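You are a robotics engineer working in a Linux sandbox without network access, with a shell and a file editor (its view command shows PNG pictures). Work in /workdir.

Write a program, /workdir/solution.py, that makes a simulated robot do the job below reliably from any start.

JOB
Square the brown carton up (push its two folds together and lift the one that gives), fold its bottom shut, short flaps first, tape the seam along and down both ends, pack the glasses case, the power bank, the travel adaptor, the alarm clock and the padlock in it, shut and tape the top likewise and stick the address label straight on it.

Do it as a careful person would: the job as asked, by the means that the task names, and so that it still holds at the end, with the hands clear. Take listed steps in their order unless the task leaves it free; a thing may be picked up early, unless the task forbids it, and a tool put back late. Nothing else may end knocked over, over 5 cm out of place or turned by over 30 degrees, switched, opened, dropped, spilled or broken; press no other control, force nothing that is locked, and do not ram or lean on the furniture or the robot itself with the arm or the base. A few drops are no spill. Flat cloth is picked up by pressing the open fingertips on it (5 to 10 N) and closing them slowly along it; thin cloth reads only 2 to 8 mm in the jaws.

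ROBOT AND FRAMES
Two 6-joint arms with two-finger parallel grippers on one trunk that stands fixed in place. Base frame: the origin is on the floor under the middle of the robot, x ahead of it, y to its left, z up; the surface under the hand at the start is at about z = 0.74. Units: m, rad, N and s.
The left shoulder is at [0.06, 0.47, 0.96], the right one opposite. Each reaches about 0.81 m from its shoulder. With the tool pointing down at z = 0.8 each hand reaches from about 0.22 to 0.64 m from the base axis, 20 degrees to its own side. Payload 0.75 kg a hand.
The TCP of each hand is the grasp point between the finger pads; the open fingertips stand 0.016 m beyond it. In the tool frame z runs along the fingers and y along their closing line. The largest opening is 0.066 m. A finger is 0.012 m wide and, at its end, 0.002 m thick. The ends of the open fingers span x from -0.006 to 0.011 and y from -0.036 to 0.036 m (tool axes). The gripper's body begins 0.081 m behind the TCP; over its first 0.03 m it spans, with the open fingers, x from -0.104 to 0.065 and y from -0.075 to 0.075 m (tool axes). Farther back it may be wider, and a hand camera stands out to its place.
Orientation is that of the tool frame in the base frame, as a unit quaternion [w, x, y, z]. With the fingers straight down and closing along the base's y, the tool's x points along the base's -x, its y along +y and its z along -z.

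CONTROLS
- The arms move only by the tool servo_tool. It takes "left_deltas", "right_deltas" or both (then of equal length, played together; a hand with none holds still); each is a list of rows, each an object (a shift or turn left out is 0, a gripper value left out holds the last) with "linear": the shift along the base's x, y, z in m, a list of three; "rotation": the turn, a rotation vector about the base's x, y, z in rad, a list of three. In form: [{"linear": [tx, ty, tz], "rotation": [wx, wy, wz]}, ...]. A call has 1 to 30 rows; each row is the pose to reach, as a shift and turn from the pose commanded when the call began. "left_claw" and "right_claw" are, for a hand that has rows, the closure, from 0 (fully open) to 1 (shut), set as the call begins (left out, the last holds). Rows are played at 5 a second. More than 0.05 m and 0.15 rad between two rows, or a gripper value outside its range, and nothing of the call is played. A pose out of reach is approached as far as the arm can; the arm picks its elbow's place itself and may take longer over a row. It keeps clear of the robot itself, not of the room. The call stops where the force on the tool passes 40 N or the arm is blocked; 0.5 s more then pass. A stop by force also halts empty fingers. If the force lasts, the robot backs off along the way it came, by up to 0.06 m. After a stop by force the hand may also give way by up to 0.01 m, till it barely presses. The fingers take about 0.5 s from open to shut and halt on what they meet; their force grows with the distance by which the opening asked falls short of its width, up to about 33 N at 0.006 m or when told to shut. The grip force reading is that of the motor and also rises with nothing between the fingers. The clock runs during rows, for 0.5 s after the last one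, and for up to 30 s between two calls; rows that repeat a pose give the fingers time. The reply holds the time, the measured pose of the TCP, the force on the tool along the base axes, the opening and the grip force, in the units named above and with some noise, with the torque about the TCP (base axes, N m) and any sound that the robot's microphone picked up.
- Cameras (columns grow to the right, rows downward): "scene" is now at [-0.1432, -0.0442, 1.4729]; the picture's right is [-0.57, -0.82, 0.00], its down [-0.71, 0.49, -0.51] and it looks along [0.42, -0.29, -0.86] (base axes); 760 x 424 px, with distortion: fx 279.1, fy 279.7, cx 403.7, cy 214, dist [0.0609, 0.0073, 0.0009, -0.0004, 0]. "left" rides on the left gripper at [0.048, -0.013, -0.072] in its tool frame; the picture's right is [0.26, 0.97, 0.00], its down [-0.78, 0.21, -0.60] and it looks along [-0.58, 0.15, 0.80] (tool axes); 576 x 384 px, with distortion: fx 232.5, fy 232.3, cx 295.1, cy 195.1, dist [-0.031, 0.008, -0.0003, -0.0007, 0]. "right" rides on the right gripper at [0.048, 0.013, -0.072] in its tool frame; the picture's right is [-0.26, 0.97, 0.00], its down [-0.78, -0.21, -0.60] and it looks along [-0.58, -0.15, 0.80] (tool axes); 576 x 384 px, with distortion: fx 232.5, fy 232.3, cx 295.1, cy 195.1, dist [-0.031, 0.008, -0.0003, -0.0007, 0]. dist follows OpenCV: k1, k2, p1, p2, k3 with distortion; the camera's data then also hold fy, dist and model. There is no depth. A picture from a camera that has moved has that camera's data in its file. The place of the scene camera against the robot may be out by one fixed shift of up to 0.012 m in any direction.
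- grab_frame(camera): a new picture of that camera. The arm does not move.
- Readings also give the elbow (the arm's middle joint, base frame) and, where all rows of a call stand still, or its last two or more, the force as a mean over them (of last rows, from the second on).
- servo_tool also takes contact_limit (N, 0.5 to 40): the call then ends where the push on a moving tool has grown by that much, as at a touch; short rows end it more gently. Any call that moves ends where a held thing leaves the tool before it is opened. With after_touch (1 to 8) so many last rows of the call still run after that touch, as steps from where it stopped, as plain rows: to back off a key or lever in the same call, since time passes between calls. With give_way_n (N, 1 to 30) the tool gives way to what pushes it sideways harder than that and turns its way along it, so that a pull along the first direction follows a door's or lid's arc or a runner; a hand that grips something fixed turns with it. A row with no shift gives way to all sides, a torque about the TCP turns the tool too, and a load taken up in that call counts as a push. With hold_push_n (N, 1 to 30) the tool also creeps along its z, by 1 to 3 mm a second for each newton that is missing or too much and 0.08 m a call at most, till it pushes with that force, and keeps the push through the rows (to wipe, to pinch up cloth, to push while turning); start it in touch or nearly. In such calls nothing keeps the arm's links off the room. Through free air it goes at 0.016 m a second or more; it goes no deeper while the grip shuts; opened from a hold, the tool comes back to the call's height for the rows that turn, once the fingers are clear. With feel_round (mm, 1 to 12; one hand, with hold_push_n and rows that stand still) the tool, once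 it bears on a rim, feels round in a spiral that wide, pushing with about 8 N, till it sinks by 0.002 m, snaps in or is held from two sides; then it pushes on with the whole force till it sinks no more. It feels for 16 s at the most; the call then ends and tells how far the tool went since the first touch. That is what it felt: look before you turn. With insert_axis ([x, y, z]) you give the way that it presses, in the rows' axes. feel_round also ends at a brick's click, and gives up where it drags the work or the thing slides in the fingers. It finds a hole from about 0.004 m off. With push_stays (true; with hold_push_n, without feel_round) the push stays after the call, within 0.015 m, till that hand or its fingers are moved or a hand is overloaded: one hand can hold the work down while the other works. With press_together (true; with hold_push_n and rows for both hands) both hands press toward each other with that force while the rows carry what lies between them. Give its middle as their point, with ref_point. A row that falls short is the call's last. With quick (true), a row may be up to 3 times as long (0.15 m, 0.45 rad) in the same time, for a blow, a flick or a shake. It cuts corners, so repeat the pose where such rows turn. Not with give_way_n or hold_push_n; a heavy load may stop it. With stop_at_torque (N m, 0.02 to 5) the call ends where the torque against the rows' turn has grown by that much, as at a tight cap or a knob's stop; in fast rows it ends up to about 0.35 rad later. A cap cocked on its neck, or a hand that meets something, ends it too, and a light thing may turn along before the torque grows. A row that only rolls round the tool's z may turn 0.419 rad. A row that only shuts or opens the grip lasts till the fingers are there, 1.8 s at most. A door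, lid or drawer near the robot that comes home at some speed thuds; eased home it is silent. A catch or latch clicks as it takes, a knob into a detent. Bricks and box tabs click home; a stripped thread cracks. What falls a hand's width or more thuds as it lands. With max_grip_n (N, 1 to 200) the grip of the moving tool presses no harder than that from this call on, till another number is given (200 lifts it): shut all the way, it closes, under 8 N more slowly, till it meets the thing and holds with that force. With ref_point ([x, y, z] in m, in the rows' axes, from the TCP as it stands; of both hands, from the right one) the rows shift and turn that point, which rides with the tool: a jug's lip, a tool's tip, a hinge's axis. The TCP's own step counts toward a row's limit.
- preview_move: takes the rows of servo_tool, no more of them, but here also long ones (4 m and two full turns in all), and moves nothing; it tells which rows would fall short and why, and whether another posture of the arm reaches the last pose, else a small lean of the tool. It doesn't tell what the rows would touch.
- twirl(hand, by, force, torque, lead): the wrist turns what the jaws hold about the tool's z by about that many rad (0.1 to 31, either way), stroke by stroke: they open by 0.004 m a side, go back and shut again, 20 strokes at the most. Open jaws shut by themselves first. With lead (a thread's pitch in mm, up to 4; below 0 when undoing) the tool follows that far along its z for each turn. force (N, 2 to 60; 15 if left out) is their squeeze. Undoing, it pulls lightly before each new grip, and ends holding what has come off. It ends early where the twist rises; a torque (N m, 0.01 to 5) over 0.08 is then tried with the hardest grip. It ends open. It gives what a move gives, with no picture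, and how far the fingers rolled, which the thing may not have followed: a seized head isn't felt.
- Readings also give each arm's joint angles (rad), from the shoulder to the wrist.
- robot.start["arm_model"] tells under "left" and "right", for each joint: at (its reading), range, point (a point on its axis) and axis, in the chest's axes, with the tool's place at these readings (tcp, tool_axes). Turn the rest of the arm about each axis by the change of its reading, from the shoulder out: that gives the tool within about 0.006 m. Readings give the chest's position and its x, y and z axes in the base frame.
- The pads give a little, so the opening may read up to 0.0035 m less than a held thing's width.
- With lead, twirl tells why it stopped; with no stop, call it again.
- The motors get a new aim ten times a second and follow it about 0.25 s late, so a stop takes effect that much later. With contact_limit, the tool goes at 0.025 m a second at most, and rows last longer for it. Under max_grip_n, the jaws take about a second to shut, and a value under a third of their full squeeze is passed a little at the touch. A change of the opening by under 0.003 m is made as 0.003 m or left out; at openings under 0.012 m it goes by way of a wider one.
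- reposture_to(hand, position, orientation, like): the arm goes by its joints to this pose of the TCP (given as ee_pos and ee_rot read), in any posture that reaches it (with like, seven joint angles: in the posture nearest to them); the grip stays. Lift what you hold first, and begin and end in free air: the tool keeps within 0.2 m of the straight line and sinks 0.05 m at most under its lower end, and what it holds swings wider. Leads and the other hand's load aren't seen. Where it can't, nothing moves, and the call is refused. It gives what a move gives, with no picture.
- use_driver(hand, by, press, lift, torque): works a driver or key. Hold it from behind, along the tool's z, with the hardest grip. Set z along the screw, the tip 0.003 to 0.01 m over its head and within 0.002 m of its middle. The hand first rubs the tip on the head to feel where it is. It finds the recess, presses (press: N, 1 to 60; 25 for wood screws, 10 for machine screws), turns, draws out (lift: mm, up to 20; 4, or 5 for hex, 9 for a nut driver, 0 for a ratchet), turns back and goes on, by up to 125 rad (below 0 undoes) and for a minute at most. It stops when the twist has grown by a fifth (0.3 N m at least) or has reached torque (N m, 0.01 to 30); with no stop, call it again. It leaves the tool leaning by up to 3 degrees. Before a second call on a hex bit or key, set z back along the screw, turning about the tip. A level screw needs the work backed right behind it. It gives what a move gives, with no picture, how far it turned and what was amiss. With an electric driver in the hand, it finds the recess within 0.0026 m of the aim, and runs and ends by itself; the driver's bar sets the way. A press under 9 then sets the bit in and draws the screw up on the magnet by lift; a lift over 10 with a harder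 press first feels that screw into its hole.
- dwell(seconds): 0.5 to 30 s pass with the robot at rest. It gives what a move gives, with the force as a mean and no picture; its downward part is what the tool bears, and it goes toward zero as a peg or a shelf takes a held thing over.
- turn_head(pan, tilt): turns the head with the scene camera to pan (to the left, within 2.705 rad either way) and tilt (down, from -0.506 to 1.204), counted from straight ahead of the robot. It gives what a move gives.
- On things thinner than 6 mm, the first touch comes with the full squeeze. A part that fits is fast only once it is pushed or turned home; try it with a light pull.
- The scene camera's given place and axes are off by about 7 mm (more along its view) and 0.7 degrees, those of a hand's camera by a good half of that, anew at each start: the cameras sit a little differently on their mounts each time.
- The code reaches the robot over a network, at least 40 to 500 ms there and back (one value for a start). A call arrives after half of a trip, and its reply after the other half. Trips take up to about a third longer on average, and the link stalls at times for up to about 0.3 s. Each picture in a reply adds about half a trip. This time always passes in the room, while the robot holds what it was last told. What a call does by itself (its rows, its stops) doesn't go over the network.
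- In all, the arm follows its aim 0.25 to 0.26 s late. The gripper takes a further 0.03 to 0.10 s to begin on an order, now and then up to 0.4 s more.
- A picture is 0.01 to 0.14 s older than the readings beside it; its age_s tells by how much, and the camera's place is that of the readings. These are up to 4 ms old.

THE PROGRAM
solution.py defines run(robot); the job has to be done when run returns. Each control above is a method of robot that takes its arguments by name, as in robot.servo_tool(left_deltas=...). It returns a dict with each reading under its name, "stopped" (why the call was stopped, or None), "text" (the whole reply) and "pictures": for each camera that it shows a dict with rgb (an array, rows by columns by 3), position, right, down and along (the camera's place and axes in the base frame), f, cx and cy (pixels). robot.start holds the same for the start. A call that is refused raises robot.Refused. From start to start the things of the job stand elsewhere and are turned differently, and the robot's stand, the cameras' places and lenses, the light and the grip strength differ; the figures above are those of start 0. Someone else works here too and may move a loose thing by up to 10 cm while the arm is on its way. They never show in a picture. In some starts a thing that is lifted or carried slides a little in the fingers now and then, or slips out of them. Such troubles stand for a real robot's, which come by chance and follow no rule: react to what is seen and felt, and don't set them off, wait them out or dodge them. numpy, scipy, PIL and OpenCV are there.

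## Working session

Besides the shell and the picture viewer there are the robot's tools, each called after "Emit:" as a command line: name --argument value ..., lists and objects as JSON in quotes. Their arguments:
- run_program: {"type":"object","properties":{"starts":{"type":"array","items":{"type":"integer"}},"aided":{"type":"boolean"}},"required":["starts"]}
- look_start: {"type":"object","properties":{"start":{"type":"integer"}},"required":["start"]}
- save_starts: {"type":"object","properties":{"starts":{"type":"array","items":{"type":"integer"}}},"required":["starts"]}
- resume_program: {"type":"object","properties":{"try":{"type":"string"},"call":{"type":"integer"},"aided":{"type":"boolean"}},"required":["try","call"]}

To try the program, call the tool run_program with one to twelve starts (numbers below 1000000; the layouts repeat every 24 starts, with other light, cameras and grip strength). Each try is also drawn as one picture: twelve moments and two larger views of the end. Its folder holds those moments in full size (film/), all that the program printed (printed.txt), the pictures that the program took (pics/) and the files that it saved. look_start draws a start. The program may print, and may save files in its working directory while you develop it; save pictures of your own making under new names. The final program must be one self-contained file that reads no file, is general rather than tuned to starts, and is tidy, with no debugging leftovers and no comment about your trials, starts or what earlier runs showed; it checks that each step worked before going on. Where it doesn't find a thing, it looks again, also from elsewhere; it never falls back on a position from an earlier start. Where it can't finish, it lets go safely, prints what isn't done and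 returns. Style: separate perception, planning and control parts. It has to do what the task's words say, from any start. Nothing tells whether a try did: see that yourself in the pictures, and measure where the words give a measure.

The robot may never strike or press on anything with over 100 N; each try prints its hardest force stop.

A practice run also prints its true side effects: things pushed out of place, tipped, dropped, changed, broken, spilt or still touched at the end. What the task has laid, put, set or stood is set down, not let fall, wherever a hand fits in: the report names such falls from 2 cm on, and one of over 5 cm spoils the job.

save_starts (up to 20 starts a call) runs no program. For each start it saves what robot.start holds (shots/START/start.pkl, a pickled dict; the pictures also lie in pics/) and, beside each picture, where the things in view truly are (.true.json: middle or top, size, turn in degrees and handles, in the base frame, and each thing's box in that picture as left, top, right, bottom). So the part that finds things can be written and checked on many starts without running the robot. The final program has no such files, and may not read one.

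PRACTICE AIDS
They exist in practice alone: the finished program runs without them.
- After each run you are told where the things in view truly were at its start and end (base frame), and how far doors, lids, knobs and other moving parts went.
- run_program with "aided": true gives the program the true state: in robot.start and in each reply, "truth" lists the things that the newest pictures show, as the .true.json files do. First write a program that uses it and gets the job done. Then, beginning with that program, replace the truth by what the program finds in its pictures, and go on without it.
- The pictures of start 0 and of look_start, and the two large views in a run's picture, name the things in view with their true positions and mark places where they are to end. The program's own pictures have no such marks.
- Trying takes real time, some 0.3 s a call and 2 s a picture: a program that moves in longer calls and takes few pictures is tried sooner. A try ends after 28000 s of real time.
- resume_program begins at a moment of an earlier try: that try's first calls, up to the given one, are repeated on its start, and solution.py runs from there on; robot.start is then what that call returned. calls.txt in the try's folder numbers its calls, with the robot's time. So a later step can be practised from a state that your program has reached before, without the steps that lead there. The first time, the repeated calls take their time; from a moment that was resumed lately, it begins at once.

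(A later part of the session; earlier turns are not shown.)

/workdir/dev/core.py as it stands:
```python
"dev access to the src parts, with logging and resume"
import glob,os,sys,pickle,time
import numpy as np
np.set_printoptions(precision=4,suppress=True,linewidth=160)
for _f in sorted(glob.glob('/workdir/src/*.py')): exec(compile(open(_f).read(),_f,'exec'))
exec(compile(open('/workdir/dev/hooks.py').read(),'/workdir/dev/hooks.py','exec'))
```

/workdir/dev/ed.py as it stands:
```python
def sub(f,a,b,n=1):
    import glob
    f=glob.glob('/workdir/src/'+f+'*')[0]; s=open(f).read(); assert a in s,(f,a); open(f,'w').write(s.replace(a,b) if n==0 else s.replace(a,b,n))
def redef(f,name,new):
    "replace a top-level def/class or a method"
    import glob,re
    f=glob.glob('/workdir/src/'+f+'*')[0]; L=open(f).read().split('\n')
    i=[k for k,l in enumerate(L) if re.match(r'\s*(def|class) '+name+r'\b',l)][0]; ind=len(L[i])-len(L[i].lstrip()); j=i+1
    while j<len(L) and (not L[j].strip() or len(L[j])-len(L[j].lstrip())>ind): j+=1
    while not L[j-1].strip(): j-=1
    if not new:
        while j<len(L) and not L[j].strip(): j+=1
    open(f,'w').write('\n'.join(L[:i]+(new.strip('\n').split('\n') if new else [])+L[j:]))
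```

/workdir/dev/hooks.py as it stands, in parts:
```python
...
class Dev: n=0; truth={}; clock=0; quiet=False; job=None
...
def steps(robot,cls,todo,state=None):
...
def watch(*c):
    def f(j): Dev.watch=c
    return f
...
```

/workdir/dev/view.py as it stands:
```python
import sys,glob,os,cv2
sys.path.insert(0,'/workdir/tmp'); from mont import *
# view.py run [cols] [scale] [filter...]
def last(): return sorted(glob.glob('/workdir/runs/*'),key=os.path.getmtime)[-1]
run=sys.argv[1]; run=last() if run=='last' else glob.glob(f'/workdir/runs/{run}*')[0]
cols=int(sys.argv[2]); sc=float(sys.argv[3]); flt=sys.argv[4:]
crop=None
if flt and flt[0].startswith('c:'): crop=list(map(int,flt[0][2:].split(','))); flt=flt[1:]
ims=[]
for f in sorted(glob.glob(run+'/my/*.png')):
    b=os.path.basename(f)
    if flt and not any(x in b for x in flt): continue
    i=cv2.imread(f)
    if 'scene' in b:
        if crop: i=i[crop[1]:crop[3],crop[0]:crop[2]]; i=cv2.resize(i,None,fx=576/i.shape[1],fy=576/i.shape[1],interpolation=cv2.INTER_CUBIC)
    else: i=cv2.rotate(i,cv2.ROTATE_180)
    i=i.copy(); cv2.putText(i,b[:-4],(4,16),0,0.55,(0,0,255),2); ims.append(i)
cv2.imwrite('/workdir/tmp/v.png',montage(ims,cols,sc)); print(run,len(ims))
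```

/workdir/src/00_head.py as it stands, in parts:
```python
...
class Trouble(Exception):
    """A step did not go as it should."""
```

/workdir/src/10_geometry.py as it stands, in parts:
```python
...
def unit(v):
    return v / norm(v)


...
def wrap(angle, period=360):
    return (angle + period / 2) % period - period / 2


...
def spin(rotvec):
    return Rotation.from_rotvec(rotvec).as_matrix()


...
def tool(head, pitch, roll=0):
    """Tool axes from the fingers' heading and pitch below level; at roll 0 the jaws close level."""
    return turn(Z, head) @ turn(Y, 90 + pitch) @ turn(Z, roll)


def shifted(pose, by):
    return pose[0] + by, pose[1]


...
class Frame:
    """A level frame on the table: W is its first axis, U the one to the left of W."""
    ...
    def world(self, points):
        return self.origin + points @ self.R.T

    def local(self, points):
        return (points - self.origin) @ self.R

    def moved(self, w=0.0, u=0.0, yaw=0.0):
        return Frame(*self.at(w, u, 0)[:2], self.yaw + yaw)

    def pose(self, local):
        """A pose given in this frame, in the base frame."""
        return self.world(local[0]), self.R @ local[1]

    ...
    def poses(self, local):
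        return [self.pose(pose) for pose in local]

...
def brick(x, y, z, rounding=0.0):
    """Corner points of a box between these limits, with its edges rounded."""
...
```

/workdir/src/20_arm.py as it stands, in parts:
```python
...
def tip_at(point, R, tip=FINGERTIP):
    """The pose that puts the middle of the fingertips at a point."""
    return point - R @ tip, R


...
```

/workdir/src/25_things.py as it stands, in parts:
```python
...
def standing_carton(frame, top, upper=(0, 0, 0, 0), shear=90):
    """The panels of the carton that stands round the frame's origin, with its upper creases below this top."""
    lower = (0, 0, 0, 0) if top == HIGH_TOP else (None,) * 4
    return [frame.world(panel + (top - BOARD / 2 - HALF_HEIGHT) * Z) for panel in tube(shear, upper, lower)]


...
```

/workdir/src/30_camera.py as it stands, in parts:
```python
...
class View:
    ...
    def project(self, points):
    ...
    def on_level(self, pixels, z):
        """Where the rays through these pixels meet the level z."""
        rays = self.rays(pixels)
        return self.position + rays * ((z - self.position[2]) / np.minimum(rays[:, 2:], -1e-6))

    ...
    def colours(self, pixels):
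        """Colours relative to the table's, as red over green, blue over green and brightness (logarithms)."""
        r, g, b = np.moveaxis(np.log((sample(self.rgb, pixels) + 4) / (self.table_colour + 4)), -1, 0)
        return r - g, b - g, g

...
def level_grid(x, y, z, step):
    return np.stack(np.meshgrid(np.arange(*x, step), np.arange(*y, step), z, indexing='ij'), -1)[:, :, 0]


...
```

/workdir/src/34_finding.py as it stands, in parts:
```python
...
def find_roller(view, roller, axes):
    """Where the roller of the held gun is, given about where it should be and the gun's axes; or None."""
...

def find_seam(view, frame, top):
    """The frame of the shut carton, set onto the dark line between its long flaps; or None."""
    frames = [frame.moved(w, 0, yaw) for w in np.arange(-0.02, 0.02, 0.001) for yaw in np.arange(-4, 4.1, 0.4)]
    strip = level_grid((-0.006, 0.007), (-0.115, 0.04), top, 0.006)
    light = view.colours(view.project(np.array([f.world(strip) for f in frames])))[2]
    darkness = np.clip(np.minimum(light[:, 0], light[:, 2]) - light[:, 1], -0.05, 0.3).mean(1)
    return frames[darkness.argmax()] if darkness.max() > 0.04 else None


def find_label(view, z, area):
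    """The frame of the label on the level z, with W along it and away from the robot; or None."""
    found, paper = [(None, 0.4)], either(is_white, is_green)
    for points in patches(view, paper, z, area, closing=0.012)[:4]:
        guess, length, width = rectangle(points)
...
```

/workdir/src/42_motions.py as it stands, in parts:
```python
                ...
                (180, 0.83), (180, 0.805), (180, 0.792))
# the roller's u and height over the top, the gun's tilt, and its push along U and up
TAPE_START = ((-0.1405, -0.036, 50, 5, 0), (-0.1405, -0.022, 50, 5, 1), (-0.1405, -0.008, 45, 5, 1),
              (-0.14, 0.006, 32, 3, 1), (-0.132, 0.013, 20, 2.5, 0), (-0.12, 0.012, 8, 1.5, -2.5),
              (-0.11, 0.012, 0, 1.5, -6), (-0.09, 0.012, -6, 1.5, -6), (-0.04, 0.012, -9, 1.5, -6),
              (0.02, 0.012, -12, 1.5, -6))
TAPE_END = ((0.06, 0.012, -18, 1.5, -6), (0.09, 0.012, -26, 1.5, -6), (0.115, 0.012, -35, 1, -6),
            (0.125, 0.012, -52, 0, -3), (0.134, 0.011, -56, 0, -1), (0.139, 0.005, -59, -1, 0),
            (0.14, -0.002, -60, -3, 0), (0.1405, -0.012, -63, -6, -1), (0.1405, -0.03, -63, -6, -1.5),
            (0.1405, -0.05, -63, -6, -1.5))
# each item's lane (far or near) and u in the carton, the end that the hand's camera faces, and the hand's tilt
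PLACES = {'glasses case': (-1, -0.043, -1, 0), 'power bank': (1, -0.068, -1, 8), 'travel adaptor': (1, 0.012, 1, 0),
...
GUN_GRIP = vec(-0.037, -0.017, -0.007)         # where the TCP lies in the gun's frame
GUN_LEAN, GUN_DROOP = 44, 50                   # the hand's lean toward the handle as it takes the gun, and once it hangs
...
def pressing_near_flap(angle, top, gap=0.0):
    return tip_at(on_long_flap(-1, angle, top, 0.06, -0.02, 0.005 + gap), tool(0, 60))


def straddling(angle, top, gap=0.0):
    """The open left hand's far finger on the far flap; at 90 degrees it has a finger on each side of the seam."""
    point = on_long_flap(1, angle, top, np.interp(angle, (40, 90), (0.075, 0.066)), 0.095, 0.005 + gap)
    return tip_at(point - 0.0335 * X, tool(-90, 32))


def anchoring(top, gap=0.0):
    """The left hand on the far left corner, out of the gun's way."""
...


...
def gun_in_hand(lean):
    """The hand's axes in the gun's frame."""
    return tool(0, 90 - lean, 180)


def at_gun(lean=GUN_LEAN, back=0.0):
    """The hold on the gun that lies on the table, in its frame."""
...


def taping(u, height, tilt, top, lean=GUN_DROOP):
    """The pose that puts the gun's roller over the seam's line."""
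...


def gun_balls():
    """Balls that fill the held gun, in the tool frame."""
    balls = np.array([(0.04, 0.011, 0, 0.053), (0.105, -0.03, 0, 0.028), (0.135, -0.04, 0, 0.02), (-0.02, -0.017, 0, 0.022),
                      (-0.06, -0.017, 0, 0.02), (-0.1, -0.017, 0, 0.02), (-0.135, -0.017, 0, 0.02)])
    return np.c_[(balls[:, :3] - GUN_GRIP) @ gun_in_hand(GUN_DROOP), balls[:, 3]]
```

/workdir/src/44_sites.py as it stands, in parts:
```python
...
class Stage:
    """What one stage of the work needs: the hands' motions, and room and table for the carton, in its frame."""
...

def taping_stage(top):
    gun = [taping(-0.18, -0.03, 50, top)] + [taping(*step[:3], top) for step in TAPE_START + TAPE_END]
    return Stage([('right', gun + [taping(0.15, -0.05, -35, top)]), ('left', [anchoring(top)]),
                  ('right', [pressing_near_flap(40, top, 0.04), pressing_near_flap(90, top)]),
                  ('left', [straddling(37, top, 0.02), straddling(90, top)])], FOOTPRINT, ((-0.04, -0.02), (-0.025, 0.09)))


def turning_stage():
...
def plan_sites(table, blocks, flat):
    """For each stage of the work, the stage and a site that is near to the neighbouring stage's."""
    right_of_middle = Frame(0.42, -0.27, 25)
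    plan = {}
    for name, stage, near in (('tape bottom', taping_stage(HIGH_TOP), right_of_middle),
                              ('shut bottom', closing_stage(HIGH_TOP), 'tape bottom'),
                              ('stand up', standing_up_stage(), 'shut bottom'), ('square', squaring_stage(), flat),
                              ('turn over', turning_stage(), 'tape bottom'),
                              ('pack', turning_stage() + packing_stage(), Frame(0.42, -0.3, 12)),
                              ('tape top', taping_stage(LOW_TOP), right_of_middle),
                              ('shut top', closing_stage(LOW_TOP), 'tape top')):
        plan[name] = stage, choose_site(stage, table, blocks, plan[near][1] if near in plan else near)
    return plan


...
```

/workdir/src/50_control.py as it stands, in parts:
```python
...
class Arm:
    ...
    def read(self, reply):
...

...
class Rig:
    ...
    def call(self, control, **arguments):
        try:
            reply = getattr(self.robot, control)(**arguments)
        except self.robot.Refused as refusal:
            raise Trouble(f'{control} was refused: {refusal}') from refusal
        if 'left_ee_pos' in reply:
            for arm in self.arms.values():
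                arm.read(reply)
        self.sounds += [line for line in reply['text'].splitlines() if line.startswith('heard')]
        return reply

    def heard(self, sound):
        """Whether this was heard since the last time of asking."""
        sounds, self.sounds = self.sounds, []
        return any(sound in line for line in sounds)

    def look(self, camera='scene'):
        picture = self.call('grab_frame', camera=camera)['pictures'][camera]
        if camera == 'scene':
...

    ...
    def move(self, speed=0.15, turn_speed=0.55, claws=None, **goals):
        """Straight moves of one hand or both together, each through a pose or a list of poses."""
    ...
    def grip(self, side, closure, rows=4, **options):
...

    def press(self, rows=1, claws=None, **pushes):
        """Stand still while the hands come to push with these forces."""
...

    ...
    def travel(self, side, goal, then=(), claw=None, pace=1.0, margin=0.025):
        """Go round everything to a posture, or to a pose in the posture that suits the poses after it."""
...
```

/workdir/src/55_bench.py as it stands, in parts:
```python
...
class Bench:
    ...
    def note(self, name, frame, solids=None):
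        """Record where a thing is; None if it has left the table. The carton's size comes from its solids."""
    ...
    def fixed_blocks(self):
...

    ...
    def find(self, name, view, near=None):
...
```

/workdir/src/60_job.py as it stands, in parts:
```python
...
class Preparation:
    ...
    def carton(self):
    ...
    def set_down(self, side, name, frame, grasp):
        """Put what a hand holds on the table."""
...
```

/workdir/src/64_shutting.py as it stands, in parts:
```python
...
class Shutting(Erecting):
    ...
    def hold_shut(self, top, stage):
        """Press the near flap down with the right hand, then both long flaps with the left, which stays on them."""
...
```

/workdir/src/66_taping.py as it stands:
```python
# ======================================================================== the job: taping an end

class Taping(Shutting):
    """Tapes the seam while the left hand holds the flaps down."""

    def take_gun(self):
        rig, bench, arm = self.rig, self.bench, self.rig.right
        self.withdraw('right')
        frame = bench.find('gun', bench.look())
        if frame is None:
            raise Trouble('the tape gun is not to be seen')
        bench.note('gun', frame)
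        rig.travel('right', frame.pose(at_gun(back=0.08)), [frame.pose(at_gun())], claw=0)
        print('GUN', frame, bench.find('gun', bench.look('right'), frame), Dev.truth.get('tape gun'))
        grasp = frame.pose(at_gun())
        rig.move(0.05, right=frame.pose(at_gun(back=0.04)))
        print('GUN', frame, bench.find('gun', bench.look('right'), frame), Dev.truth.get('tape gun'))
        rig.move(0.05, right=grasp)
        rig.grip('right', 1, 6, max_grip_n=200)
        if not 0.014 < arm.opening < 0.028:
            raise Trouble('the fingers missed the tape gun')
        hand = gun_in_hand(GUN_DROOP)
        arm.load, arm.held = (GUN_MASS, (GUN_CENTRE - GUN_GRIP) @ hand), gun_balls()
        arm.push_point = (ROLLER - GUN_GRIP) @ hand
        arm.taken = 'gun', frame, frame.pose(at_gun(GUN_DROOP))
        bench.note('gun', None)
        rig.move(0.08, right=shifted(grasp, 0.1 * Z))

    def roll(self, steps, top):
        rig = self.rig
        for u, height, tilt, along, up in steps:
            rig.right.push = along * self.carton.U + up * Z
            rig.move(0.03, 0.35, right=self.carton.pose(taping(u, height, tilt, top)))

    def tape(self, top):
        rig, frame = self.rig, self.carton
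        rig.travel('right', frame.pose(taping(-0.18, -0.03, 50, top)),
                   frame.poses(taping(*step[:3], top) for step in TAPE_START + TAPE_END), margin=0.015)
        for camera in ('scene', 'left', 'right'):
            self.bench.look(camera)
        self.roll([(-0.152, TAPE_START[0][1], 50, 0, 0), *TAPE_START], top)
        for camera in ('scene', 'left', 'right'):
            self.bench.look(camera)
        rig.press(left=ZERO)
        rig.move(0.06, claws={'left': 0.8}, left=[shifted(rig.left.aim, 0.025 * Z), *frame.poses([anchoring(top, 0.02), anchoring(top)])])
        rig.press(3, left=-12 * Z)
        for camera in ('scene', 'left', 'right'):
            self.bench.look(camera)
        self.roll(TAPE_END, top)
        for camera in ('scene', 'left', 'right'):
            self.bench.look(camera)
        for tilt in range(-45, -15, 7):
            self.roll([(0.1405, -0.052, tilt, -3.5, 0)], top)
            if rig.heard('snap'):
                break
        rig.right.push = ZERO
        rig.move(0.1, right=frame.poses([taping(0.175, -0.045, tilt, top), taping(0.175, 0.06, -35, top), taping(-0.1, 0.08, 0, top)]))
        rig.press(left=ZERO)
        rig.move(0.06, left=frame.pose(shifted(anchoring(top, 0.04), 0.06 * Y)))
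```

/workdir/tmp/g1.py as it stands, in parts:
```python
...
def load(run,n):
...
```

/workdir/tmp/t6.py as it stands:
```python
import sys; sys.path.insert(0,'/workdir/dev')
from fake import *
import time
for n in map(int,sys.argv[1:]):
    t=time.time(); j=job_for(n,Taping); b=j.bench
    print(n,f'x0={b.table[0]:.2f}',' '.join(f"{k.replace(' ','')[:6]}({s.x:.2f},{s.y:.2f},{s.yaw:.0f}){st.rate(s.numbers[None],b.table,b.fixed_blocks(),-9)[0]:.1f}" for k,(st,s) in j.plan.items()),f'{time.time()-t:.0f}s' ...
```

View /workdir/tmp/v.png

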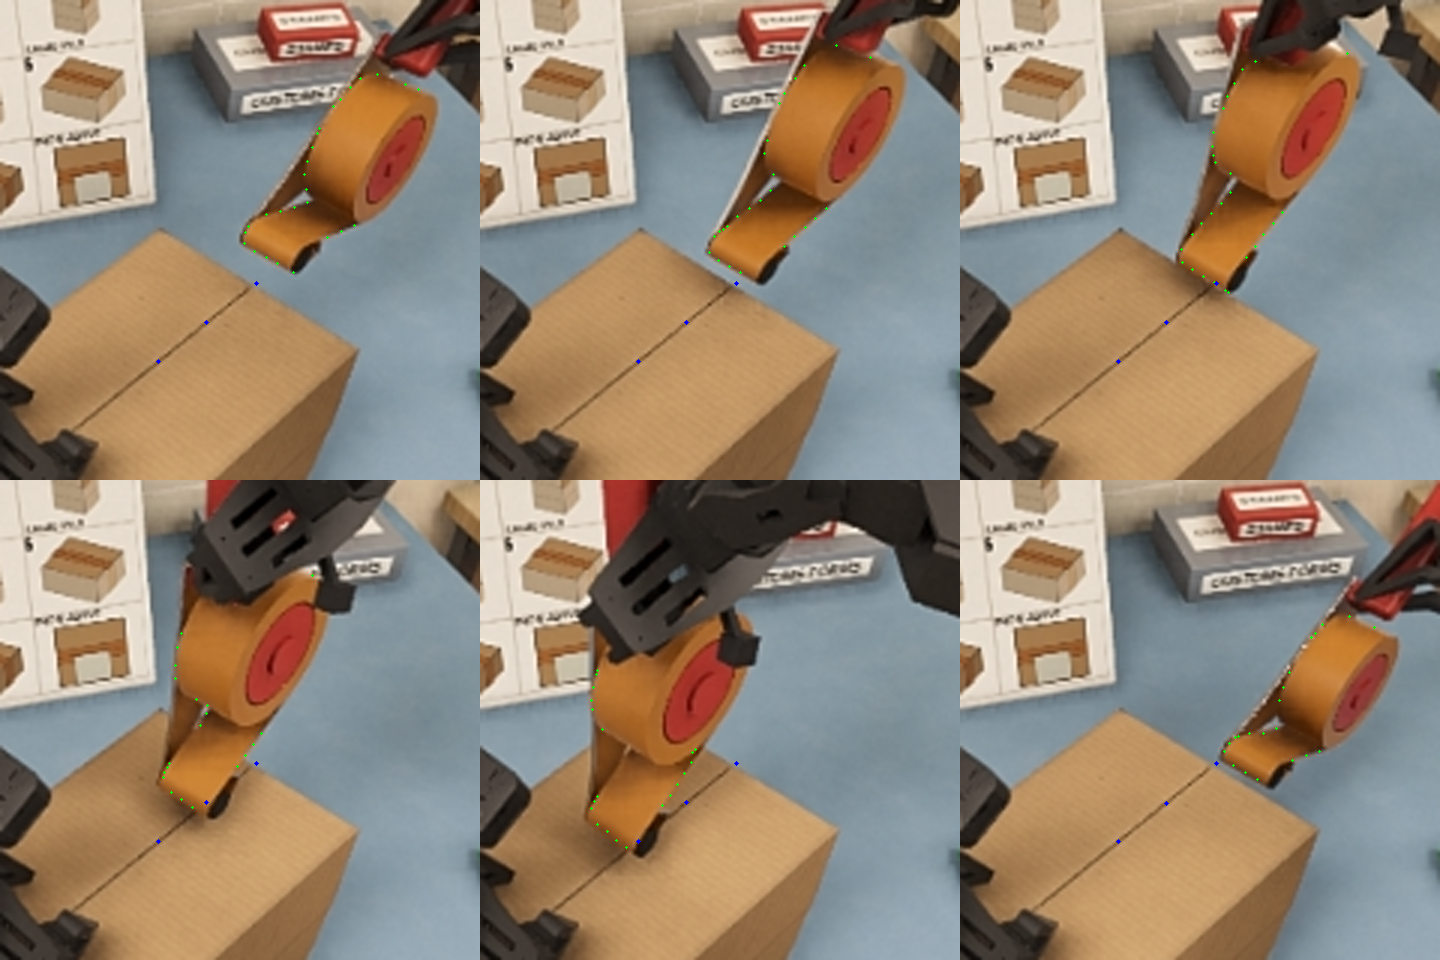

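```bash
cd /workdir; cat > tmp/e1.py <<'EOF'
import sys,re; sys.path.insert(0,'/workdir/dev')
from ed import *
s=open('/workdir/src/42_motions.py').read()
i=s.index("# the roller's u and height"); j=s.index("# each item's lane")
s=s[:i]+'''# the roller's u and height over the top, the gun's tilt, and its push along U and up
TAPE_UP = ((-0.1405, -0.036, 50, 5, 0), (-0.1405, -0.008, 46, 5, 1), (-0.144, 0.002, 40, 0, 1), (-0.141, 0.02, 25, 0, 0),
           (-0.121, 0.02, 8, 0.5, 0), (-0.119, 0.012, 3, 0.5, -5), (-0.09, 0.012, -6, 1.5, -5), (0.02, 0.012, -12, 1.5, -5))
TAPE_ALONG = ((0.06, 0.012, -18, 1.5, -5), (0.09, 0.012, -26, 1.5, -5), (0.119, 0.012, -35, 1, -5),
              (0.125, 0.02, -45, 0, 0), (0.147, 0.017, -58, 0, 0), (0.147, -0.01, -63, 0, 0))
TAPE_DOWN = ((0.1405, -0.012, -63, -6, 0), (0.1405, -0.03, -63, -6, -1.5), (0.1405, -0.048, -63, -6, -1.5))
'''+s[j:]
open('/workdir/src/42_motions.py','w').write(s)
sub('44','TAPE_START + TAPE_END','TAPE_UP + TAPE_ALONG + TAPE_DOWN')
redef('34','find_seam','''
def find_seam(view, frame, top):
    """The frame of the shut carton, set onto the dark line between its long flaps and its right edge; or None."""
    frames = [frame.moved(w, 0, yaw) for w in np.arange(-0.02, 0.02, 0.001) for yaw in np.arange(-4, 4.1, 0.4)]
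    strip = level_grid((-0.006, 0.007), (-0.115, 0.04), top, 0.006)
    light = view.colours(view.project(np.array([f.world(strip) for f in frames])))[2]
    darkness = np.clip(np.minimum(light[:, 0], light[:, 2]) - light[:, 1], -0.05, 0.3).mean(1)
    if darkness.max() < 0.04:
        return None
    seam = frames[darkness.argmax()]
    face = brick((-HALF_W, HALF_W), (-HALF_U, HALF_U), (top - BOARD, top))
    return seam.moved(u=fit([view], lambda v: [seam.moved(u=v[0]).world(face)], [0], [0.01], is_board, (6, 3, 2))[0][0])
''')
open('/workdir/src/66_taping.py','w').write('''# ======================================================================== the job: taping an end

Line = namedtuple('Line', 'frame top')             # the seam, placed as the hand with the gun has to aim for it


class Taping(Shutting):
    """Tapes the seam while the left hand holds the flaps down."""

    def take_gun(self):
        rig, bench, arm = self.rig, self.bench, self.rig.right
        frame = bench.find('gun', bench.look())
        if frame is None:
            raise Trouble('the tape gun is not to be seen')
        bench.note('gun', frame)
        rig.travel('right', frame.pose(at_gun(back=0.08)), [frame.pose(at_gun())], claw=0)
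        rig.move(0.08, right=frame.pose(at_gun(back=0.04)))
        seen = bench.find('gun', bench.look('right'), frame)
        if seen is None or frame.gap(seen)[0] > 0.02 or frame.gap(seen)[1] > 10:
            raise Trouble('the tape gun is not where it was')
        grasp = seen.pose(at_gun())
        rig.move(0.05, right=[seen.pose(at_gun(back=0.03)), grasp])
        rig.grip('right', 1, 6, max_grip_n=200)
        if not 0.014 < arm.opening < 0.028:
            raise Trouble('the fingers missed the tape gun')
        hand = gun_in_hand(GUN_DROOP)
        arm.load, arm.held = (GUN_MASS, (GUN_CENTRE - GUN_GRIP) @ hand), gun_balls()
        arm.push_point = (ROLLER - GUN_GRIP) @ hand
        arm.taken = 'gun', seen, seen.pose(at_gun(GUN_DROOP))
        bench.note('gun', None)
        rig.move(0.08, right=shifted(grasp, 0.1 * Z))

    def sight(self, top):
        """Rest the roller on the near flap and see how it stands to the seam."""
        rig, arm, beside = self.rig, self.rig.right, self.carton.moved(w=-0.04)
        way = self.carton.poses(taping(*step[:3], top) for step in TAPE_UP + TAPE_ALONG + TAPE_DOWN)
        rig.travel('right', beside.pose(taping(-0.1, 0.05, 15, top)), way, margin=0.015)
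        arm.push = -3.5 * Z
        rig.move(0.03, right=beside.pose(taping(-0.1, 0.01, 15, top)))
        view, (p, R) = self.bench.look(), arm.pose
        felt = p + R @ arm.push_point
        seam, roller = find_seam(view, self.carton, top), find_roller(view, felt, R @ gun_in_hand(GUN_DROOP).T)
        arm.push = ZERO
        rig.move(0.06, right=beside.pose(taping(-0.1, 0.04, 15, top)))
        if seam is None or roller is None:
            raise Trouble('the seam and the roller are not to be made out')
        self.bench.note('carton', seam, standing_carton(seam, top, SHUT))
        error = felt - view.on_level(view.project(roller), top + ROLLER_RADIUS)[0]
        print('SIGHT', seam, error @ seam.R)
        return Line(Frame(*(seam.origin + error)[:2], seam.yaw), top + error[2])

    def roll(self, line, steps):
        """Take the roller through steps; the left hand pushes the other way, so that the carton stays."""
        rig = self.rig
        for u, height, tilt, along, up in steps:
            rig.right.push, rig.left.push = along * line.frame.U + up * Z, rig.left.push * Z - 0.7 * along * line.frame.U
            rig.move(0.03 if along or up else 0.05, 0.4, right=line.frame.pose(taping(u, height, tilt, line.top)), left=rig.left.aim)

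    def stick(self, line, step):
        """Press the roller on a wall until the tape is heard to take; gives how much harder that was than planned."""
        self.rig.heard('rip')
        for harder in (1, 1.3, 1.6, 1.9):
            self.roll(line, [(*step[:3], harder * step[3], 0)])
            if self.rig.heard('rip'):
                break
        return harder

    def tape(self, top):
        rig = self.rig
        line = self.sight(top)
        self.roll(line, [(-0.16, 0.035, 35, 0, 0), (-0.16, -0.036, 50, 0, 0), (-0.146, -0.036, 50, 0, 0)])
        harder = self.stick(line, TAPE_UP[0])
        self.roll(line, TAPE_UP[1:2] * vec(1, 1, 1, harder, 1))
        self.roll(line, TAPE_UP[2:])
        rig.press(left=ZERO)
        rig.move(0.06, claws={'left': 0.8},
                 left=[shifted(rig.left.aim, 0.025 * Z), *self.carton.poses([anchoring(top, 0.02), anchoring(top)])])
        rig.press(3, left=-12 * Z)
        self.roll(line, TAPE_ALONG)
        harder = self.stick(line, TAPE_DOWN[0])
        self.roll(line, TAPE_DOWN[1:] * vec(1, 1, 1, harder, 1))
        for tilt in range(-45, -15, 7):
            self.roll(line, [(0.1405, -0.05, tilt, -3.5, 0)])
            if rig.heard('snap'):
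                break
        self.roll(line, [(0.175, -0.045, tilt, 0, 0)])
        rig.move(0.1, right=line.frame.poses([taping(0.175, 0.06, -35, top), taping(-0.1, 0.08, 0, top)]))
        rig.press(left=ZERO)
        rig.move(0.06, left=self.carton.pose(shifted(anchoring(top, 0.04), 0.06 * Y)))


''')
EOF
python3 tmp/e1.py; cat >> dev/hooks.py <<'EOF'

def gtruth(j):
    T=Dev.truth; t=T.get('red tape gun'); b=T.get('brown carton inside') 
    if not t or t['n']!=Dev.n or not j.rig.right.taken: return ''
    p,R=j.rig.right.pose; G=R@gun_in_hand(GUN_DROOP).T
    c=vec(*t['centre']); a=unit(c-vec(*t['handles'][0])); Gt=spin(np.cross(unit(G@vec(0.0939,0.0179,0)),a))@G; rt=c+Gt@ROLLER
    F=Frame(*b['top'][:2],wrap(b['yaw']+90,180)) if b and b['n']==Dev.n else j.carton
    return f"roller {(F.local(rt)*1000).round()} box {F} z {b['top'][2] if b else 0} {'' if b and b['n']==Dev.n else 'old'}"
_w2=Rig.move
def _mv(s,*a,**k):
    r=_w2(s,*a,**k)
    if Dev.watch and Dev.job.rig.right.taken and Dev.job.rig.right.taken[0]=='gun': print('  G',gtruth(Dev.job))
    return r
Rig.move=_mv
EOF
cat > solution.py <<'EOF'
import sys; sys.path.insert(0,'/workdir/dev')
from core import *
def tape(j): j.tape(HIGH_TOP)
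def back(j): j.set_down('right',*j.rig.right.taken)
def run(robot): steps(robot,Taping,[watch('scene'),tape,watch(),back,fin],(100,268))
EOF
```

```text
(no output)
```

Emit:
resume_program --try "100_start14" --call 268 --aided true

```text
start 14: the program ran to its end; ended at 824 s after 71 calls; force stops 0; side effects: none; picture: runs/102_start14/film.png
truly, at the start (base frame, m): brown carton middle [0.497, -0.145, 0.742], turned -90.0 degrees; glasses case middle [0.437, 0.213, 0.757], turned -2.0 degrees; brown carton inside top [0.455, -0.145, 0.841], turned -90.0 degrees; power bank middle [0.427, 0.128, 0.751], turned 3.0 degrees; travel adaptor middle [0.559, 0.03, 0.759], turned -88.0 degrees; alarm clock middle [0.487, 0.043, 0.752], turned -95.0 degrees; padlock middle [0.41, 0.307, 0.749], turned -45.0 degrees; address label middle [0.63, 0.168, 0.815], turned -90.0 degrees; brown carton left bottom flap middle [0.403, -0.117, 0.749], turned to 0.0 degrees (shut 90.0, open 0.0); brown carton front bottom flap middle [0.399, -0.145, 0.742], turned to 0.0 degrees (shut 90.0, open 0.0); label feeder middle [0.648, 0.168, 0.777], turned -90.0 degrees; brown carton left wall middle [0.497, -0.117, 0.749], turned to 2.0 degrees (shut 90.0, open 0.0); brown carton back bottom flap middle [0.399, -0.34, 0.752], turned to 0.0 degrees (shut 90.0, open 0.0); brown carton right bottom flap middle [0.403, -0.368, 0.745], turned to -0.0 degrees (shut 90.0, open 0.0)
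truly, at the end (base frame, m): brown carton middle [0.307, -0.305, 0.886], turned -61.0 degrees; glasses case middle [0.437, 0.213, 0.757], turned -2.0 degrees; brown carton inside top [0.394, -0.258, 0.929], turned -61.0 degrees; power bank middle [0.503, 0.319, 0.751], turned 0.0 degrees; travel adaptor middle [0.613, 0.315, 0.759], turned -153.0 degrees; alarm clock middle [0.441, -0.67, 0.752], turned -97.0 degrees; padlock middle [0.41, 0.307, 0.749], turned -45.0 degrees; address label middle [0.63, 0.168, 0.815], turned -90.0 degrees; brown carton front bottom flap middle [0.35, -0.282, 0.935], turned to 90.1 degrees (shut 90.0, open 0.0)
truly, parts that move: brown carton left bottom flap turns from 90 (shut) to 0 (open) degrees: 0 at the start, 0 to 90 on the way, 89.9 at the end; brown carton front bottom flap turns from 90 (shut) to 0 (open) degrees: 0 at the start, 0 to 90.2 on the way, 90.1 at the end; brown carton left wall turns from 90 (shut) to 0 (open) degrees: 2 at the start, 2 to 90.4 on the way, 90.4 at the end; brown carton back bottom flap turns from 90 (shut) to 0 (open) degrees: 0 at the start, 0 to 90.3 on the way, 90.2 at the end; brown carton right bottom flap turns from 90 (shut) to 0 (open) degrees: -0 at the start, -0 to 90 on the way, 90 at the end; brown carton back wall turns from 90 (shut) to 0 (open) degrees: 89.8 at the start, 89.6 to 89.8 on the way, 89.6 at the end; brown carton left top flap turns from 90 (shut) to 0 (open) degrees: -0 at the start, -0 to 2 on the way, 1.3 at the end; brown carton front top flap turns from 90 (shut) to 0 (open) degrees: 2.6 at the start, 1 to 2.6 on the way, 1 at the end
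```

```bash
cd /workdir; grep -vE '^  T|\] l p' runs/102*/log.txt | sed -e 's/ p=\[[^]]*\]//' -e 's/ re=\[[^]]*\]//' | awk '/^\[/{printf "%s", $0; next} {print}' | cut -c1-170
```

```text
STEP f 268
STEP tape 268
[269 t=708] r e=[2 0 0] f=[ 3  0 -9] op=0.022[270 t=711] r e=[1 1 2] f=[ 7 -1  4] op=0.022  G roller [ -40. -100.  946.] box (0.3950, -0.2590, 30.0) z 0.929 
[273 t=713] r e=[0 0 0] f=[-4  1 -9] op=0.022  G roller [ -37. -109.  975.] box (0.3870, -0.2530, 30.0) z 0.932 
SIGHT (0.3938, -0.2514, 30.2) [ 0.0049  0.0024 -0.0006]
[275 t=717] r e=[-1  2  1] f=[-12   6  -9] op=0.022  G roller [   4. -163.  970.] box (0.3870, -0.2530, 30.0) z 0.932 
[277 t=721] r e=[-1  1  3] f=[-12   5  -4] op=0.022  G roller [   5. -162.  900.] box (0.3870, -0.2530, 30.0) z 0.932 
[279 t=722] r e=[ 0  0 -1] f=[15 -7 -7] op=0.022  G roller [   3. -148.  899.] box (0.3870, -0.2530, 30.0) z 0.932 
[281 t=724] r e=[-2  2 -1] f=[ 17 -11  -6] op=0.022   >> 281 heard: rip
  G roller [  11. -143.  899.] box (0.3820, -0.2520, 28.0) z 0.932 
[283 t=727] r e=[-1  3 -1] f=[  7  -4 -10] op=0.022  G roller [  13. -142.  928.] box (0.3820, -0.2520, 28.0) z 0.932 
[285 t=729] r e=[ 1  0 -1] f=[ 8 -3 -6] op=0.022  G roller [  14. -148.  935.] box (0.3830, -0.2520, 28.0) z 0.931 
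[287 t=732] r e=[ 2  0 -1] f=[14 -4 -1] op=0.022  G roller [  15. -148.  952.] box (0.3830, -0.2520, 28.0) z 0.931 
[289 t=736] r e=[ 2 -2  0] f=[13 -2  1] op=0.022  G roller [  15. -130.  953.] box (0.3830, -0.2520, 28.0) z 0.931 
[291 t=738] r e=[ 4 -8  1] f=[12 -1  5] op=0.022   >> 291 heard: rip
  G roller [  10. -132.  946.] box (0.3880, -0.2560, 28.0) z 0.93 
[293 t=741] r e=[  4 -12   2] f=[11 -3  6] op=0.0232  G roller [   7. -134.  947.] box (0.3870, -0.2550, 28.0) z 0.93 
[295 t=747] r e=[1 2 3] f=[-3 -6 -2] op=0.022   >> 295 heard: rip, snap, rip, rip
  G roller [  3.  25. 949.] box (0.3850, -0.2540, 27.0) z 0.93 
  G roller [ -2.  26. 948.] box (0.3938, -0.2514, 30.2) z 0.93 old
[301 t=758] r e=[0 0 2] f=[-2 -7 -1] op=0.022   >> 301 heard: rip, rip
  G roller [  2.  64. 947.] box (0.3880, -0.2560, 27.0) z 0.929 
[303 t=762] r e=[0 2 2] f=[-1 -8 -1] op=0.022   >> 303 heard: rip
  G roller [ -2.  95. 947.] box (0.3880, -0.2550, 27.0) z 0.929 
[305 t=765] r e=[0 0 1] f=[ -1 -10  -2] op=0.022   >> 305 heard: rip
  G roller [ -5. 118. 947.] box (0.3938, -0.2514, 30.2) z 0.929 old
[307 t=767] r e=[0 0 1] f=[ -1 -13  -9] op=0.022  G roller [ -7. 126. 954.] box (0.3938, -0.2514, 30.2) z 0.929 old
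[309 t=770] r e=[ 0 -1  1] f=[  0 -16  -6] op=0.022  G roller [-10. 147. 952.] box (0.3880, -0.2550, 27.0) z 0.929 
[311 t=772] r e=[ 1 -2  2] f=[ 0 -5 -2] op=0.022  G roller [ -8. 145. 924.] box (0.3880, -0.2550, 27.0) z 0.929 
[313 t=774] r e=[ 4 -4 -1] f=[-1 23 -5] op=0.022  G roller [ -8. 140. 922.] box (0.3940, -0.2580, 29.0) z 0.929 
[315 t=775] r e=[ 4 -5 -2] f=[-2 23 -6] op=0.0223   >> 315 heard: rip
  G roller [ -9. 140. 920.] box (0.3940, -0.2580, 29.0) z 0.929 
[317 t=778] r e=[ 6 -6  1] f=[-2  2  0] op=0.0226  G roller [ -8. 140. 902.] box (0.3940, -0.2580, 29.0) z 0.929 
[319 t=780] r e=[ 6 -7  1] f=[-2  3  0] op=0.0226  G roller [ -9. 140. 882.] box (0.3940, -0.2580, 29.0) z 0.929 
[321 t=783] r e=[ 6 -5 -2] f=[ 1 16 -4] op=0.0226  G roller [ -7. 139. 882.] box (0.3940, -0.2580, 29.0) z 0.929 
[323 t=785] r e=[ 5 -4 -1] f=[ 2 16 -4] op=0.0226   >> 323 heard: snap
  G roller [ -5. 143. 880.] box (0.3940, -0.2580, 29.0) z 0.929 
[325 t=787] r e=[ 0 -1  2] f=[  0 -14  -7] op=0.0226  G roller [ -7. 188. 886.] box (0.3940, -0.2580, 29.0) z 0.929 
[327 t=794] r e=[ 2 -1  0] f=[ -8  -1 -12] op=0.0226  G roller [   6.  -88. 1016.] box (0.3940, -0.2580, 29.0) z 0.929 
  G roller [   7.  -88. 1016.] box (0.3940, -0.2580, 29.0) z 0.929 
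STEP f 331
STEP back 331
[332 t=806] r e=[16  8 19] f=[0 0 1] op=0.022[333 t=807] r e=[ 2 -1  2] f=[ 1 -1  0] op=0.022[334 t=808] r e=[ 0 -2  2] f=[-6  1  3] op=0.022[335 t=810] r e=[ 3 -2  4] f=
[338 t=823] r e=[ 2  0 -1] f=[ 1  0 -4] op=0.066DONE 339
```

```bash
cd /workdir; python3 dev/view.py 102 3 0.85 c:330,90,560,290 282 292 296 316 324 339; python3 -c "
import pickle,sys; sys.path.insert(0,'dev'); from core import *
L=pickle.load(open('tmp/layouts.pk','rb')); print([round(float(L[n]['table'][0]),2) for n in range(24)])"
```

```text
/workdir/runs/102_start14 6
[0.2, 0.2, 0.3, 0.3, 0.25, 0.2, 0.25, 0.3, 0.25, 0.3, 0.3, 0.35, 0.3, 0.25, 0.3, 0.25, 0.3, 0.3, 0.3, 0.25, 0.3, 0.25, 0.25, 0.25]
```

View /workdir/tmp/v.png

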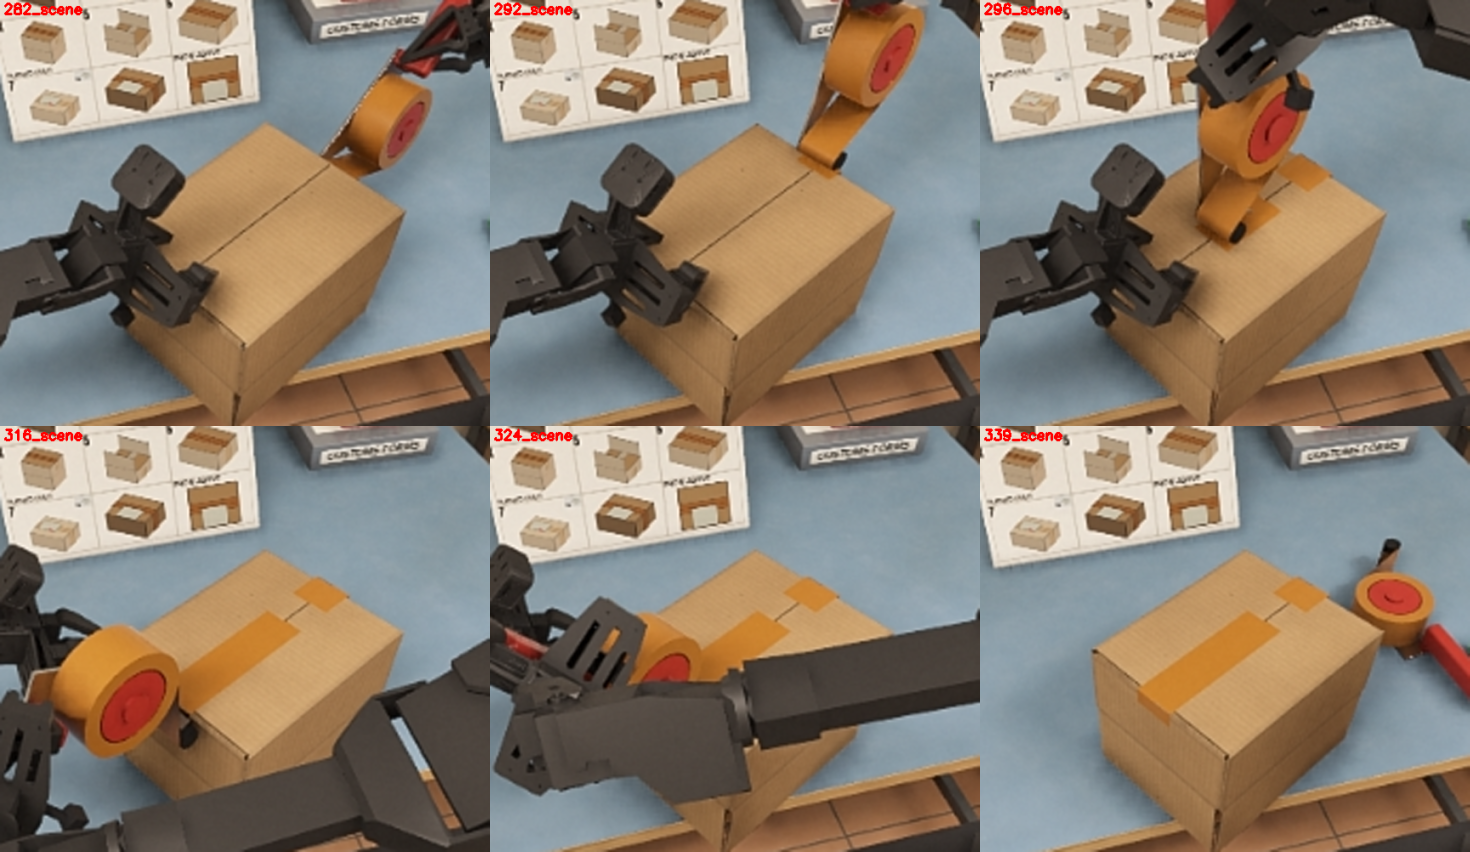

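```bash
cd /workdir; cat > tmp/e1.py <<'EOF'
import sys,re; sys.path.insert(0,'/workdir/dev')
from ed import *
s=open('/workdir/src/42_motions.py').read()
i=s.index("# the roller's u and height"); j=s.index("# each item's lane")
s=s[:i]+'''# The roller's u and height over the top, the gun's tilt, and its push along U and up: at the places where the tape is
# pressed on, one after the other, and on the ways through the air that lead to the first place of each face.
TAPE_PLACES = np.array([(-0.1405, -0.036, 50, 5, 0), (-0.1405, -0.011, 47, 5, 0.5)]
                       + [(u, 0.012, np.interp(u, (-0.115, -0.09, 0.02, 0.06, 0.115), (3, -6, -12, -18, -34)), 1.2, -4.5)
                          for u in np.clip(np.linspace(-0.118, 0.118, 12), -0.115, 0.115)]
                       + [(0.1405, -0.013, -63, -6, 0), (0.1405, -0.037, -63, -6, -1)])
TAPE_LEADS = {0: ((-0.16, 0.035, 35, 0, 0), (-0.16, -0.036, 50, 0, 0), (-0.146, -0.036, 50, 0, 0)),
              2: ((-0.145, 0, 40, 0, 1), (-0.141, 0.021, 25, 0, 0), (-0.116, 0.021, 6, 0.5, 0)),
              14: ((0.124, 0.02, -45, 0, 0), (0.148, 0.017, -58, 0, 0), (0.148, -0.012, -63, 0, 0))}
'''+s[j:]
open('/workdir/src/42_motions.py','w').write(s)
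sub('42','0.095, 0.005 + gap)\n    return tip_at(point - 0.0335 * X, tool(-90, 32))','0.052, 0.005 + gap)\n    return tip_at(point - 0.0335 * X, tool(-90, 20))')
sub('42','''def gun_balls(''','''def taping_way(top):
    return [taping(*step[:3], top) for number, place in enumerate(TAPE_PLACES) for step in (*TAPE_LEADS.get(number, ()), place)]


def gun_balls(''')
redef('44','taping_stage','''
def taping_stage(top):
    return Stage([('right', taping_way(top) + [taping(0.15, -0.05, -35, top)]), ('left', [anchoring(top)]),
                  ('right', [pressing_near_flap(40, top, 0.04), pressing_near_flap(90, top)]),
                  ('left', [shifted(straddling(37, top, 0.02), 0.06 * Y), straddling(37, top), straddling(90, top)])],
                 FOOTPRINT, ((-0.09, 0), (-0.03, 0.06)) if top == HIGH_TOP else ((-0.05, -0.02), (-0.04, 0.06)))
''')
redef('50','heard','''
    def heard(self, sound):
        """How often this was heard since the last time of asking for it."""
        count = self.sounds.count(sound)
        self.sounds = [other for other in self.sounds if other != sound]
        return count
''')
sub('50',"""        self.sounds += [line for line in reply['text'].splitlines() if line.startswith('heard')]
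""","""        for line in reply['text'].splitlines():
            if line.startswith('heard:'):
                self.sounds += line[len('heard:'):].replace(',', ' ').split()
""")
sub('66',"way = self.carton.poses(taping(*step[:3], top) for step in TAPE_UP + TAPE_ALONG + TAPE_DOWN)\n        rig.travel('right', beside.pose(taping(-0.1, 0.05, 15, top)), way, margin=0.015)","rig.travel('right', beside.pose(taping(-0.1, 0.05, 15, top)), self.carton.poses(taping_way(top)), margin=0.015)")
redef('66','stick','''
    def stick(self, line, place):
        """Press the tape on at a place, if need be harder and a little aside; gives the line on which it took, or None."""
        for aside, harder in ((0, 1), (0, 1.35), (0.007, 1.3), (-0.007, 1.3), (0.013, 1.6), (-0.013, 1.6), (0, 1.9)):
            trial = Line(line.frame.moved(w=aside), line.top)
            if aside:
                self.roll(trial, [place * (1, 1, 1, -0.3, -0.3)])
            self.roll(trial, [place * (1, 1, 1, harder, harder)])
            if self.rig.heard('rip'):
                print('STUCK', place[:2], aside, harder)
                return trial
        return None

    def anchor(self, top):
        """Move the left hand out of the gun's way, to the far left corner."""
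        rig = self.rig
        rig.press(left=ZERO)
        rig.move(0.06, claws={'left': 0.8}, left=[shifted(rig.left.aim, 0.025 * Z + 0.02 * self.carton.U),
                                                  *self.carton.poses([anchoring(top, 0.02), anchoring(top)])])
        rig.press(3, left=-12 * Z)
''')
redef('66','tape','''
    def tape(self, top):
        rig = self.rig
        line = self.sight(top)
        rig.sounds.clear()
        for number, place in enumerate(TAPE_PLACES):
            if number == 9:
                self.anchor(top)
            self.roll(line, TAPE_LEADS.get(number, ()))
            line = self.stick(line, place) or line
        rig.heard('snap')
        for tilt in range(-52, -15, 7):
            self.roll(line, [(0.1405, -0.05, tilt, -3.5, 0)])
            if rig.heard('snap'):
                break
        self.roll(line, [(0.175, -0.045, tilt, 0, 0)])
        rig.move(0.1, right=line.frame.poses([taping(0.175, 0.06, -35, top), taping(-0.1, 0.08, 0, top)]))
        rig.press(left=ZERO)
        rig.move(0.06, left=self.carton.pose(shifted(anchoring(top, 0.04), 0.06 * Y)))
''')
EOF
python3 tmp/e1.py; python3 tmp/t6.py 14 0 11 6; cat > solution.py <<'EOF'
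import sys; sys.path.insert(0,'/workdir/dev')
from core import *
def replan(j): j.plan=plan_sites(j.bench.table,j.bench.fixed_blocks(),j.plan['square'][1]); print({k:v[1] for k,v in j.plan.items()})
def hold(j): j.hold_shut(HIGH_TOP,'tape bottom')
def gun(j): j.take_gun()
def tape(j): j.tape(HIGH_TOP)
def back(j): j.set_down('right',*j.rig.right.taken)
def run(robot): steps(robot,Taping,[replan,hold,gun,watch('scene'),tape,watch(),back,fin],(97,227))
EOF
```

```text
14 x0=0.30 tapebo(0.42,-0.25,30)1.3 shutbo(0.44,-0.22,22)1.7 standu(0.44,-0.22,14)1.6 square(0.49,-0.12,6)1.5 turnov(0.42,-0.24,14)1.6 pack(0.41,-0.25,6)1.6 tapeto(0.41,-0.24,34)1.5 shutto(0.43,-0.24,18)1.5 13s
0 x0=0.20 tapebo(0.37,-0.25,34)1.7 shutbo(0.37,-0.25,34)1.7 standu(0.36,-0.25,22)1.4 square(0.40,-0.24,14)1.3 turnov(0.37,-0.25,10)2.2 pack(0.42,-0.28,14)1.4 tapeto(0.38,-0.25,30)1.5 shutto(0.38,-0.22,18)2.1 17s
11 x0=0.35 tapebo(0.45,-0.24,30)1.1 shutbo(0.48,-0.15,14)1.8 standu(0.48,-0.15,10)1.5 square(0.48,-0.10,2)1.5 turnov(0.47,-0.21,14)1.6 pack(0.46,-0.21,6)1.6 tapeto(0.44,-0.24,26)1.0 shutto(0.48,-0.19,18)1.5 7s
6 x0=0.25 tapebo(0.37,-0.25,34)1.7 shutbo(0.39,-0.25,26)1.4 standu(0.39,-0.25,18)1.5 square(0.42,-0.18,2)1.4 turnov(0.37,-0.25,10)2.0 pack(0.42,-0.28,14)1.4 tapeto(0.41,-0.24,34)1.5 shutto(0.40,-0.21,22)2.2 18s
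```

Emit:
resume_program --try "097_start14" --call 227 --aided true

```text
start 14: the program ran to its end; ended at 708 s after 39 calls; force stops 0; side effects: post carton back bottom is still touched; post carton front bottom is still touched; picture: runs/103_start14/film.png
truly, at the start (base frame, m): brown carton middle [0.497, -0.145, 0.742], turned -90.0 degrees; glasses case middle [0.437, 0.213, 0.757], turned -2.0 degrees; brown carton inside top [0.455, -0.145, 0.841], turned -90.0 degrees; power bank middle [0.427, 0.128, 0.751], turned 3.0 degrees; travel adaptor middle [0.559, 0.03, 0.759], turned -88.0 degrees; alarm clock middle [0.487, 0.043, 0.752], turned -95.0 degrees; padlock middle [0.41, 0.307, 0.749], turned -45.0 degrees; address label middle [0.63, 0.168, 0.815], turned -90.0 degrees; brown carton left bottom flap middle [0.403, -0.117, 0.749], turned to 0.0 degrees (shut 90.0, open 0.0); brown carton front bottom flap middle [0.399, -0.145, 0.742], turned to 0.0 degrees (shut 90.0, open 0.0); label feeder middle [0.648, 0.168, 0.777], turned -90.0 degrees; brown carton left wall middle [0.497, -0.117, 0.749], turned to 2.0 degrees (shut 90.0, open 0.0); brown carton back bottom flap middle [0.399, -0.34, 0.752], turned to 0.0 degrees (shut 90.0, open 0.0); brown carton right bottom flap middle [0.403, -0.368, 0.745], turned to -0.0 degrees (shut 90.0, open 0.0)
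truly, at the end (base frame, m): brown carton middle [0.329, -0.308, 0.886], turned -60.0 degrees; glasses case middle [0.437, 0.213, 0.757], turned -2.0 degrees; brown carton inside top [0.415, -0.259, 0.929], turned -60.0 degrees; power bank middle [0.503, 0.319, 0.751], turned 0.0 degrees; travel adaptor middle [0.613, 0.315, 0.759], turned -153.0 degrees; alarm clock middle [0.44, -0.669, 0.752], turned -97.0 degrees; padlock middle [0.41, 0.307, 0.749], turned -45.0 degrees; address label middle [0.63, 0.168, 0.815], turned -90.0 degrees; brown carton left bottom flap middle [0.377, -0.191, 0.931], turned to 90.0 degrees (shut 90.0, open 0.0); brown carton back bottom flap middle [0.458, -0.233, 0.934], turned to 90.2 degrees (shut 90.0, open 0.0); red tape gun middle [0.511, -0.57, 0.769], turned 5.0 degrees; brown carton left wall middle [0.352, -0.148, 0.886], turned to 90.3 degrees (shut 90.0, open 0.0); brown carton front bottom flap middle [0.372, -0.284, 0.934], turned to 90.2 degrees (shut 90.0, open 0.0); brown carton right bottom flap middle [0.453, -0.326, 0.931], turned to 90.0 degrees (shut 90.0, open 0.0); brown carton left top flap middle [0.352, -0.148, 0.793], turned to -0.0 degrees (shut 90.0, open 0.0); brown carton front top flap middle [0.331, -0.307, 0.789], turned to 2.7 degrees (shut 90.0, open 0.0)
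truly, parts that move: brown carton left bottom flap turns from 90 (shut) to 0 (open) degrees: 0 at the start, 0 to 90 on the way, 90 at the end; brown carton front bottom flap turns from 90 (shut) to 0 (open) degrees: 0 at the start, 0 to 90.3 on the way, 90.2 at the end; brown carton left wall turns from 90 (shut) to 0 (open) degrees: 2 at the start, 2 to 90.3 on the way, 90.3 at the end; brown carton back bottom flap turns from 90 (shut) to 0 (open) degrees: 0 at the start, 0 to 90.2 on the way, 90.2 at the end; brown carton right bottom flap turns from 90 (shut) to 0 (open) degrees: -0 at the start, -0 to 90 on the way, 90 at the end; brown carton left top flap turns from 90 (shut) to 0 (open) degrees: -0 at the start, -0 to -0 on the way, -0 at the end; brown carton back wall turns from 90 (shut) to 0 (open) degrees: 89.9 at the start, 89.7 to 89.9 on the way, 89.7 at the end; brown carton front top flap turns from 90 (shut) to 0 (open) degrees: 1.3 at the start, -1.6 to 2.7 on the way, 2.7 at the end
```

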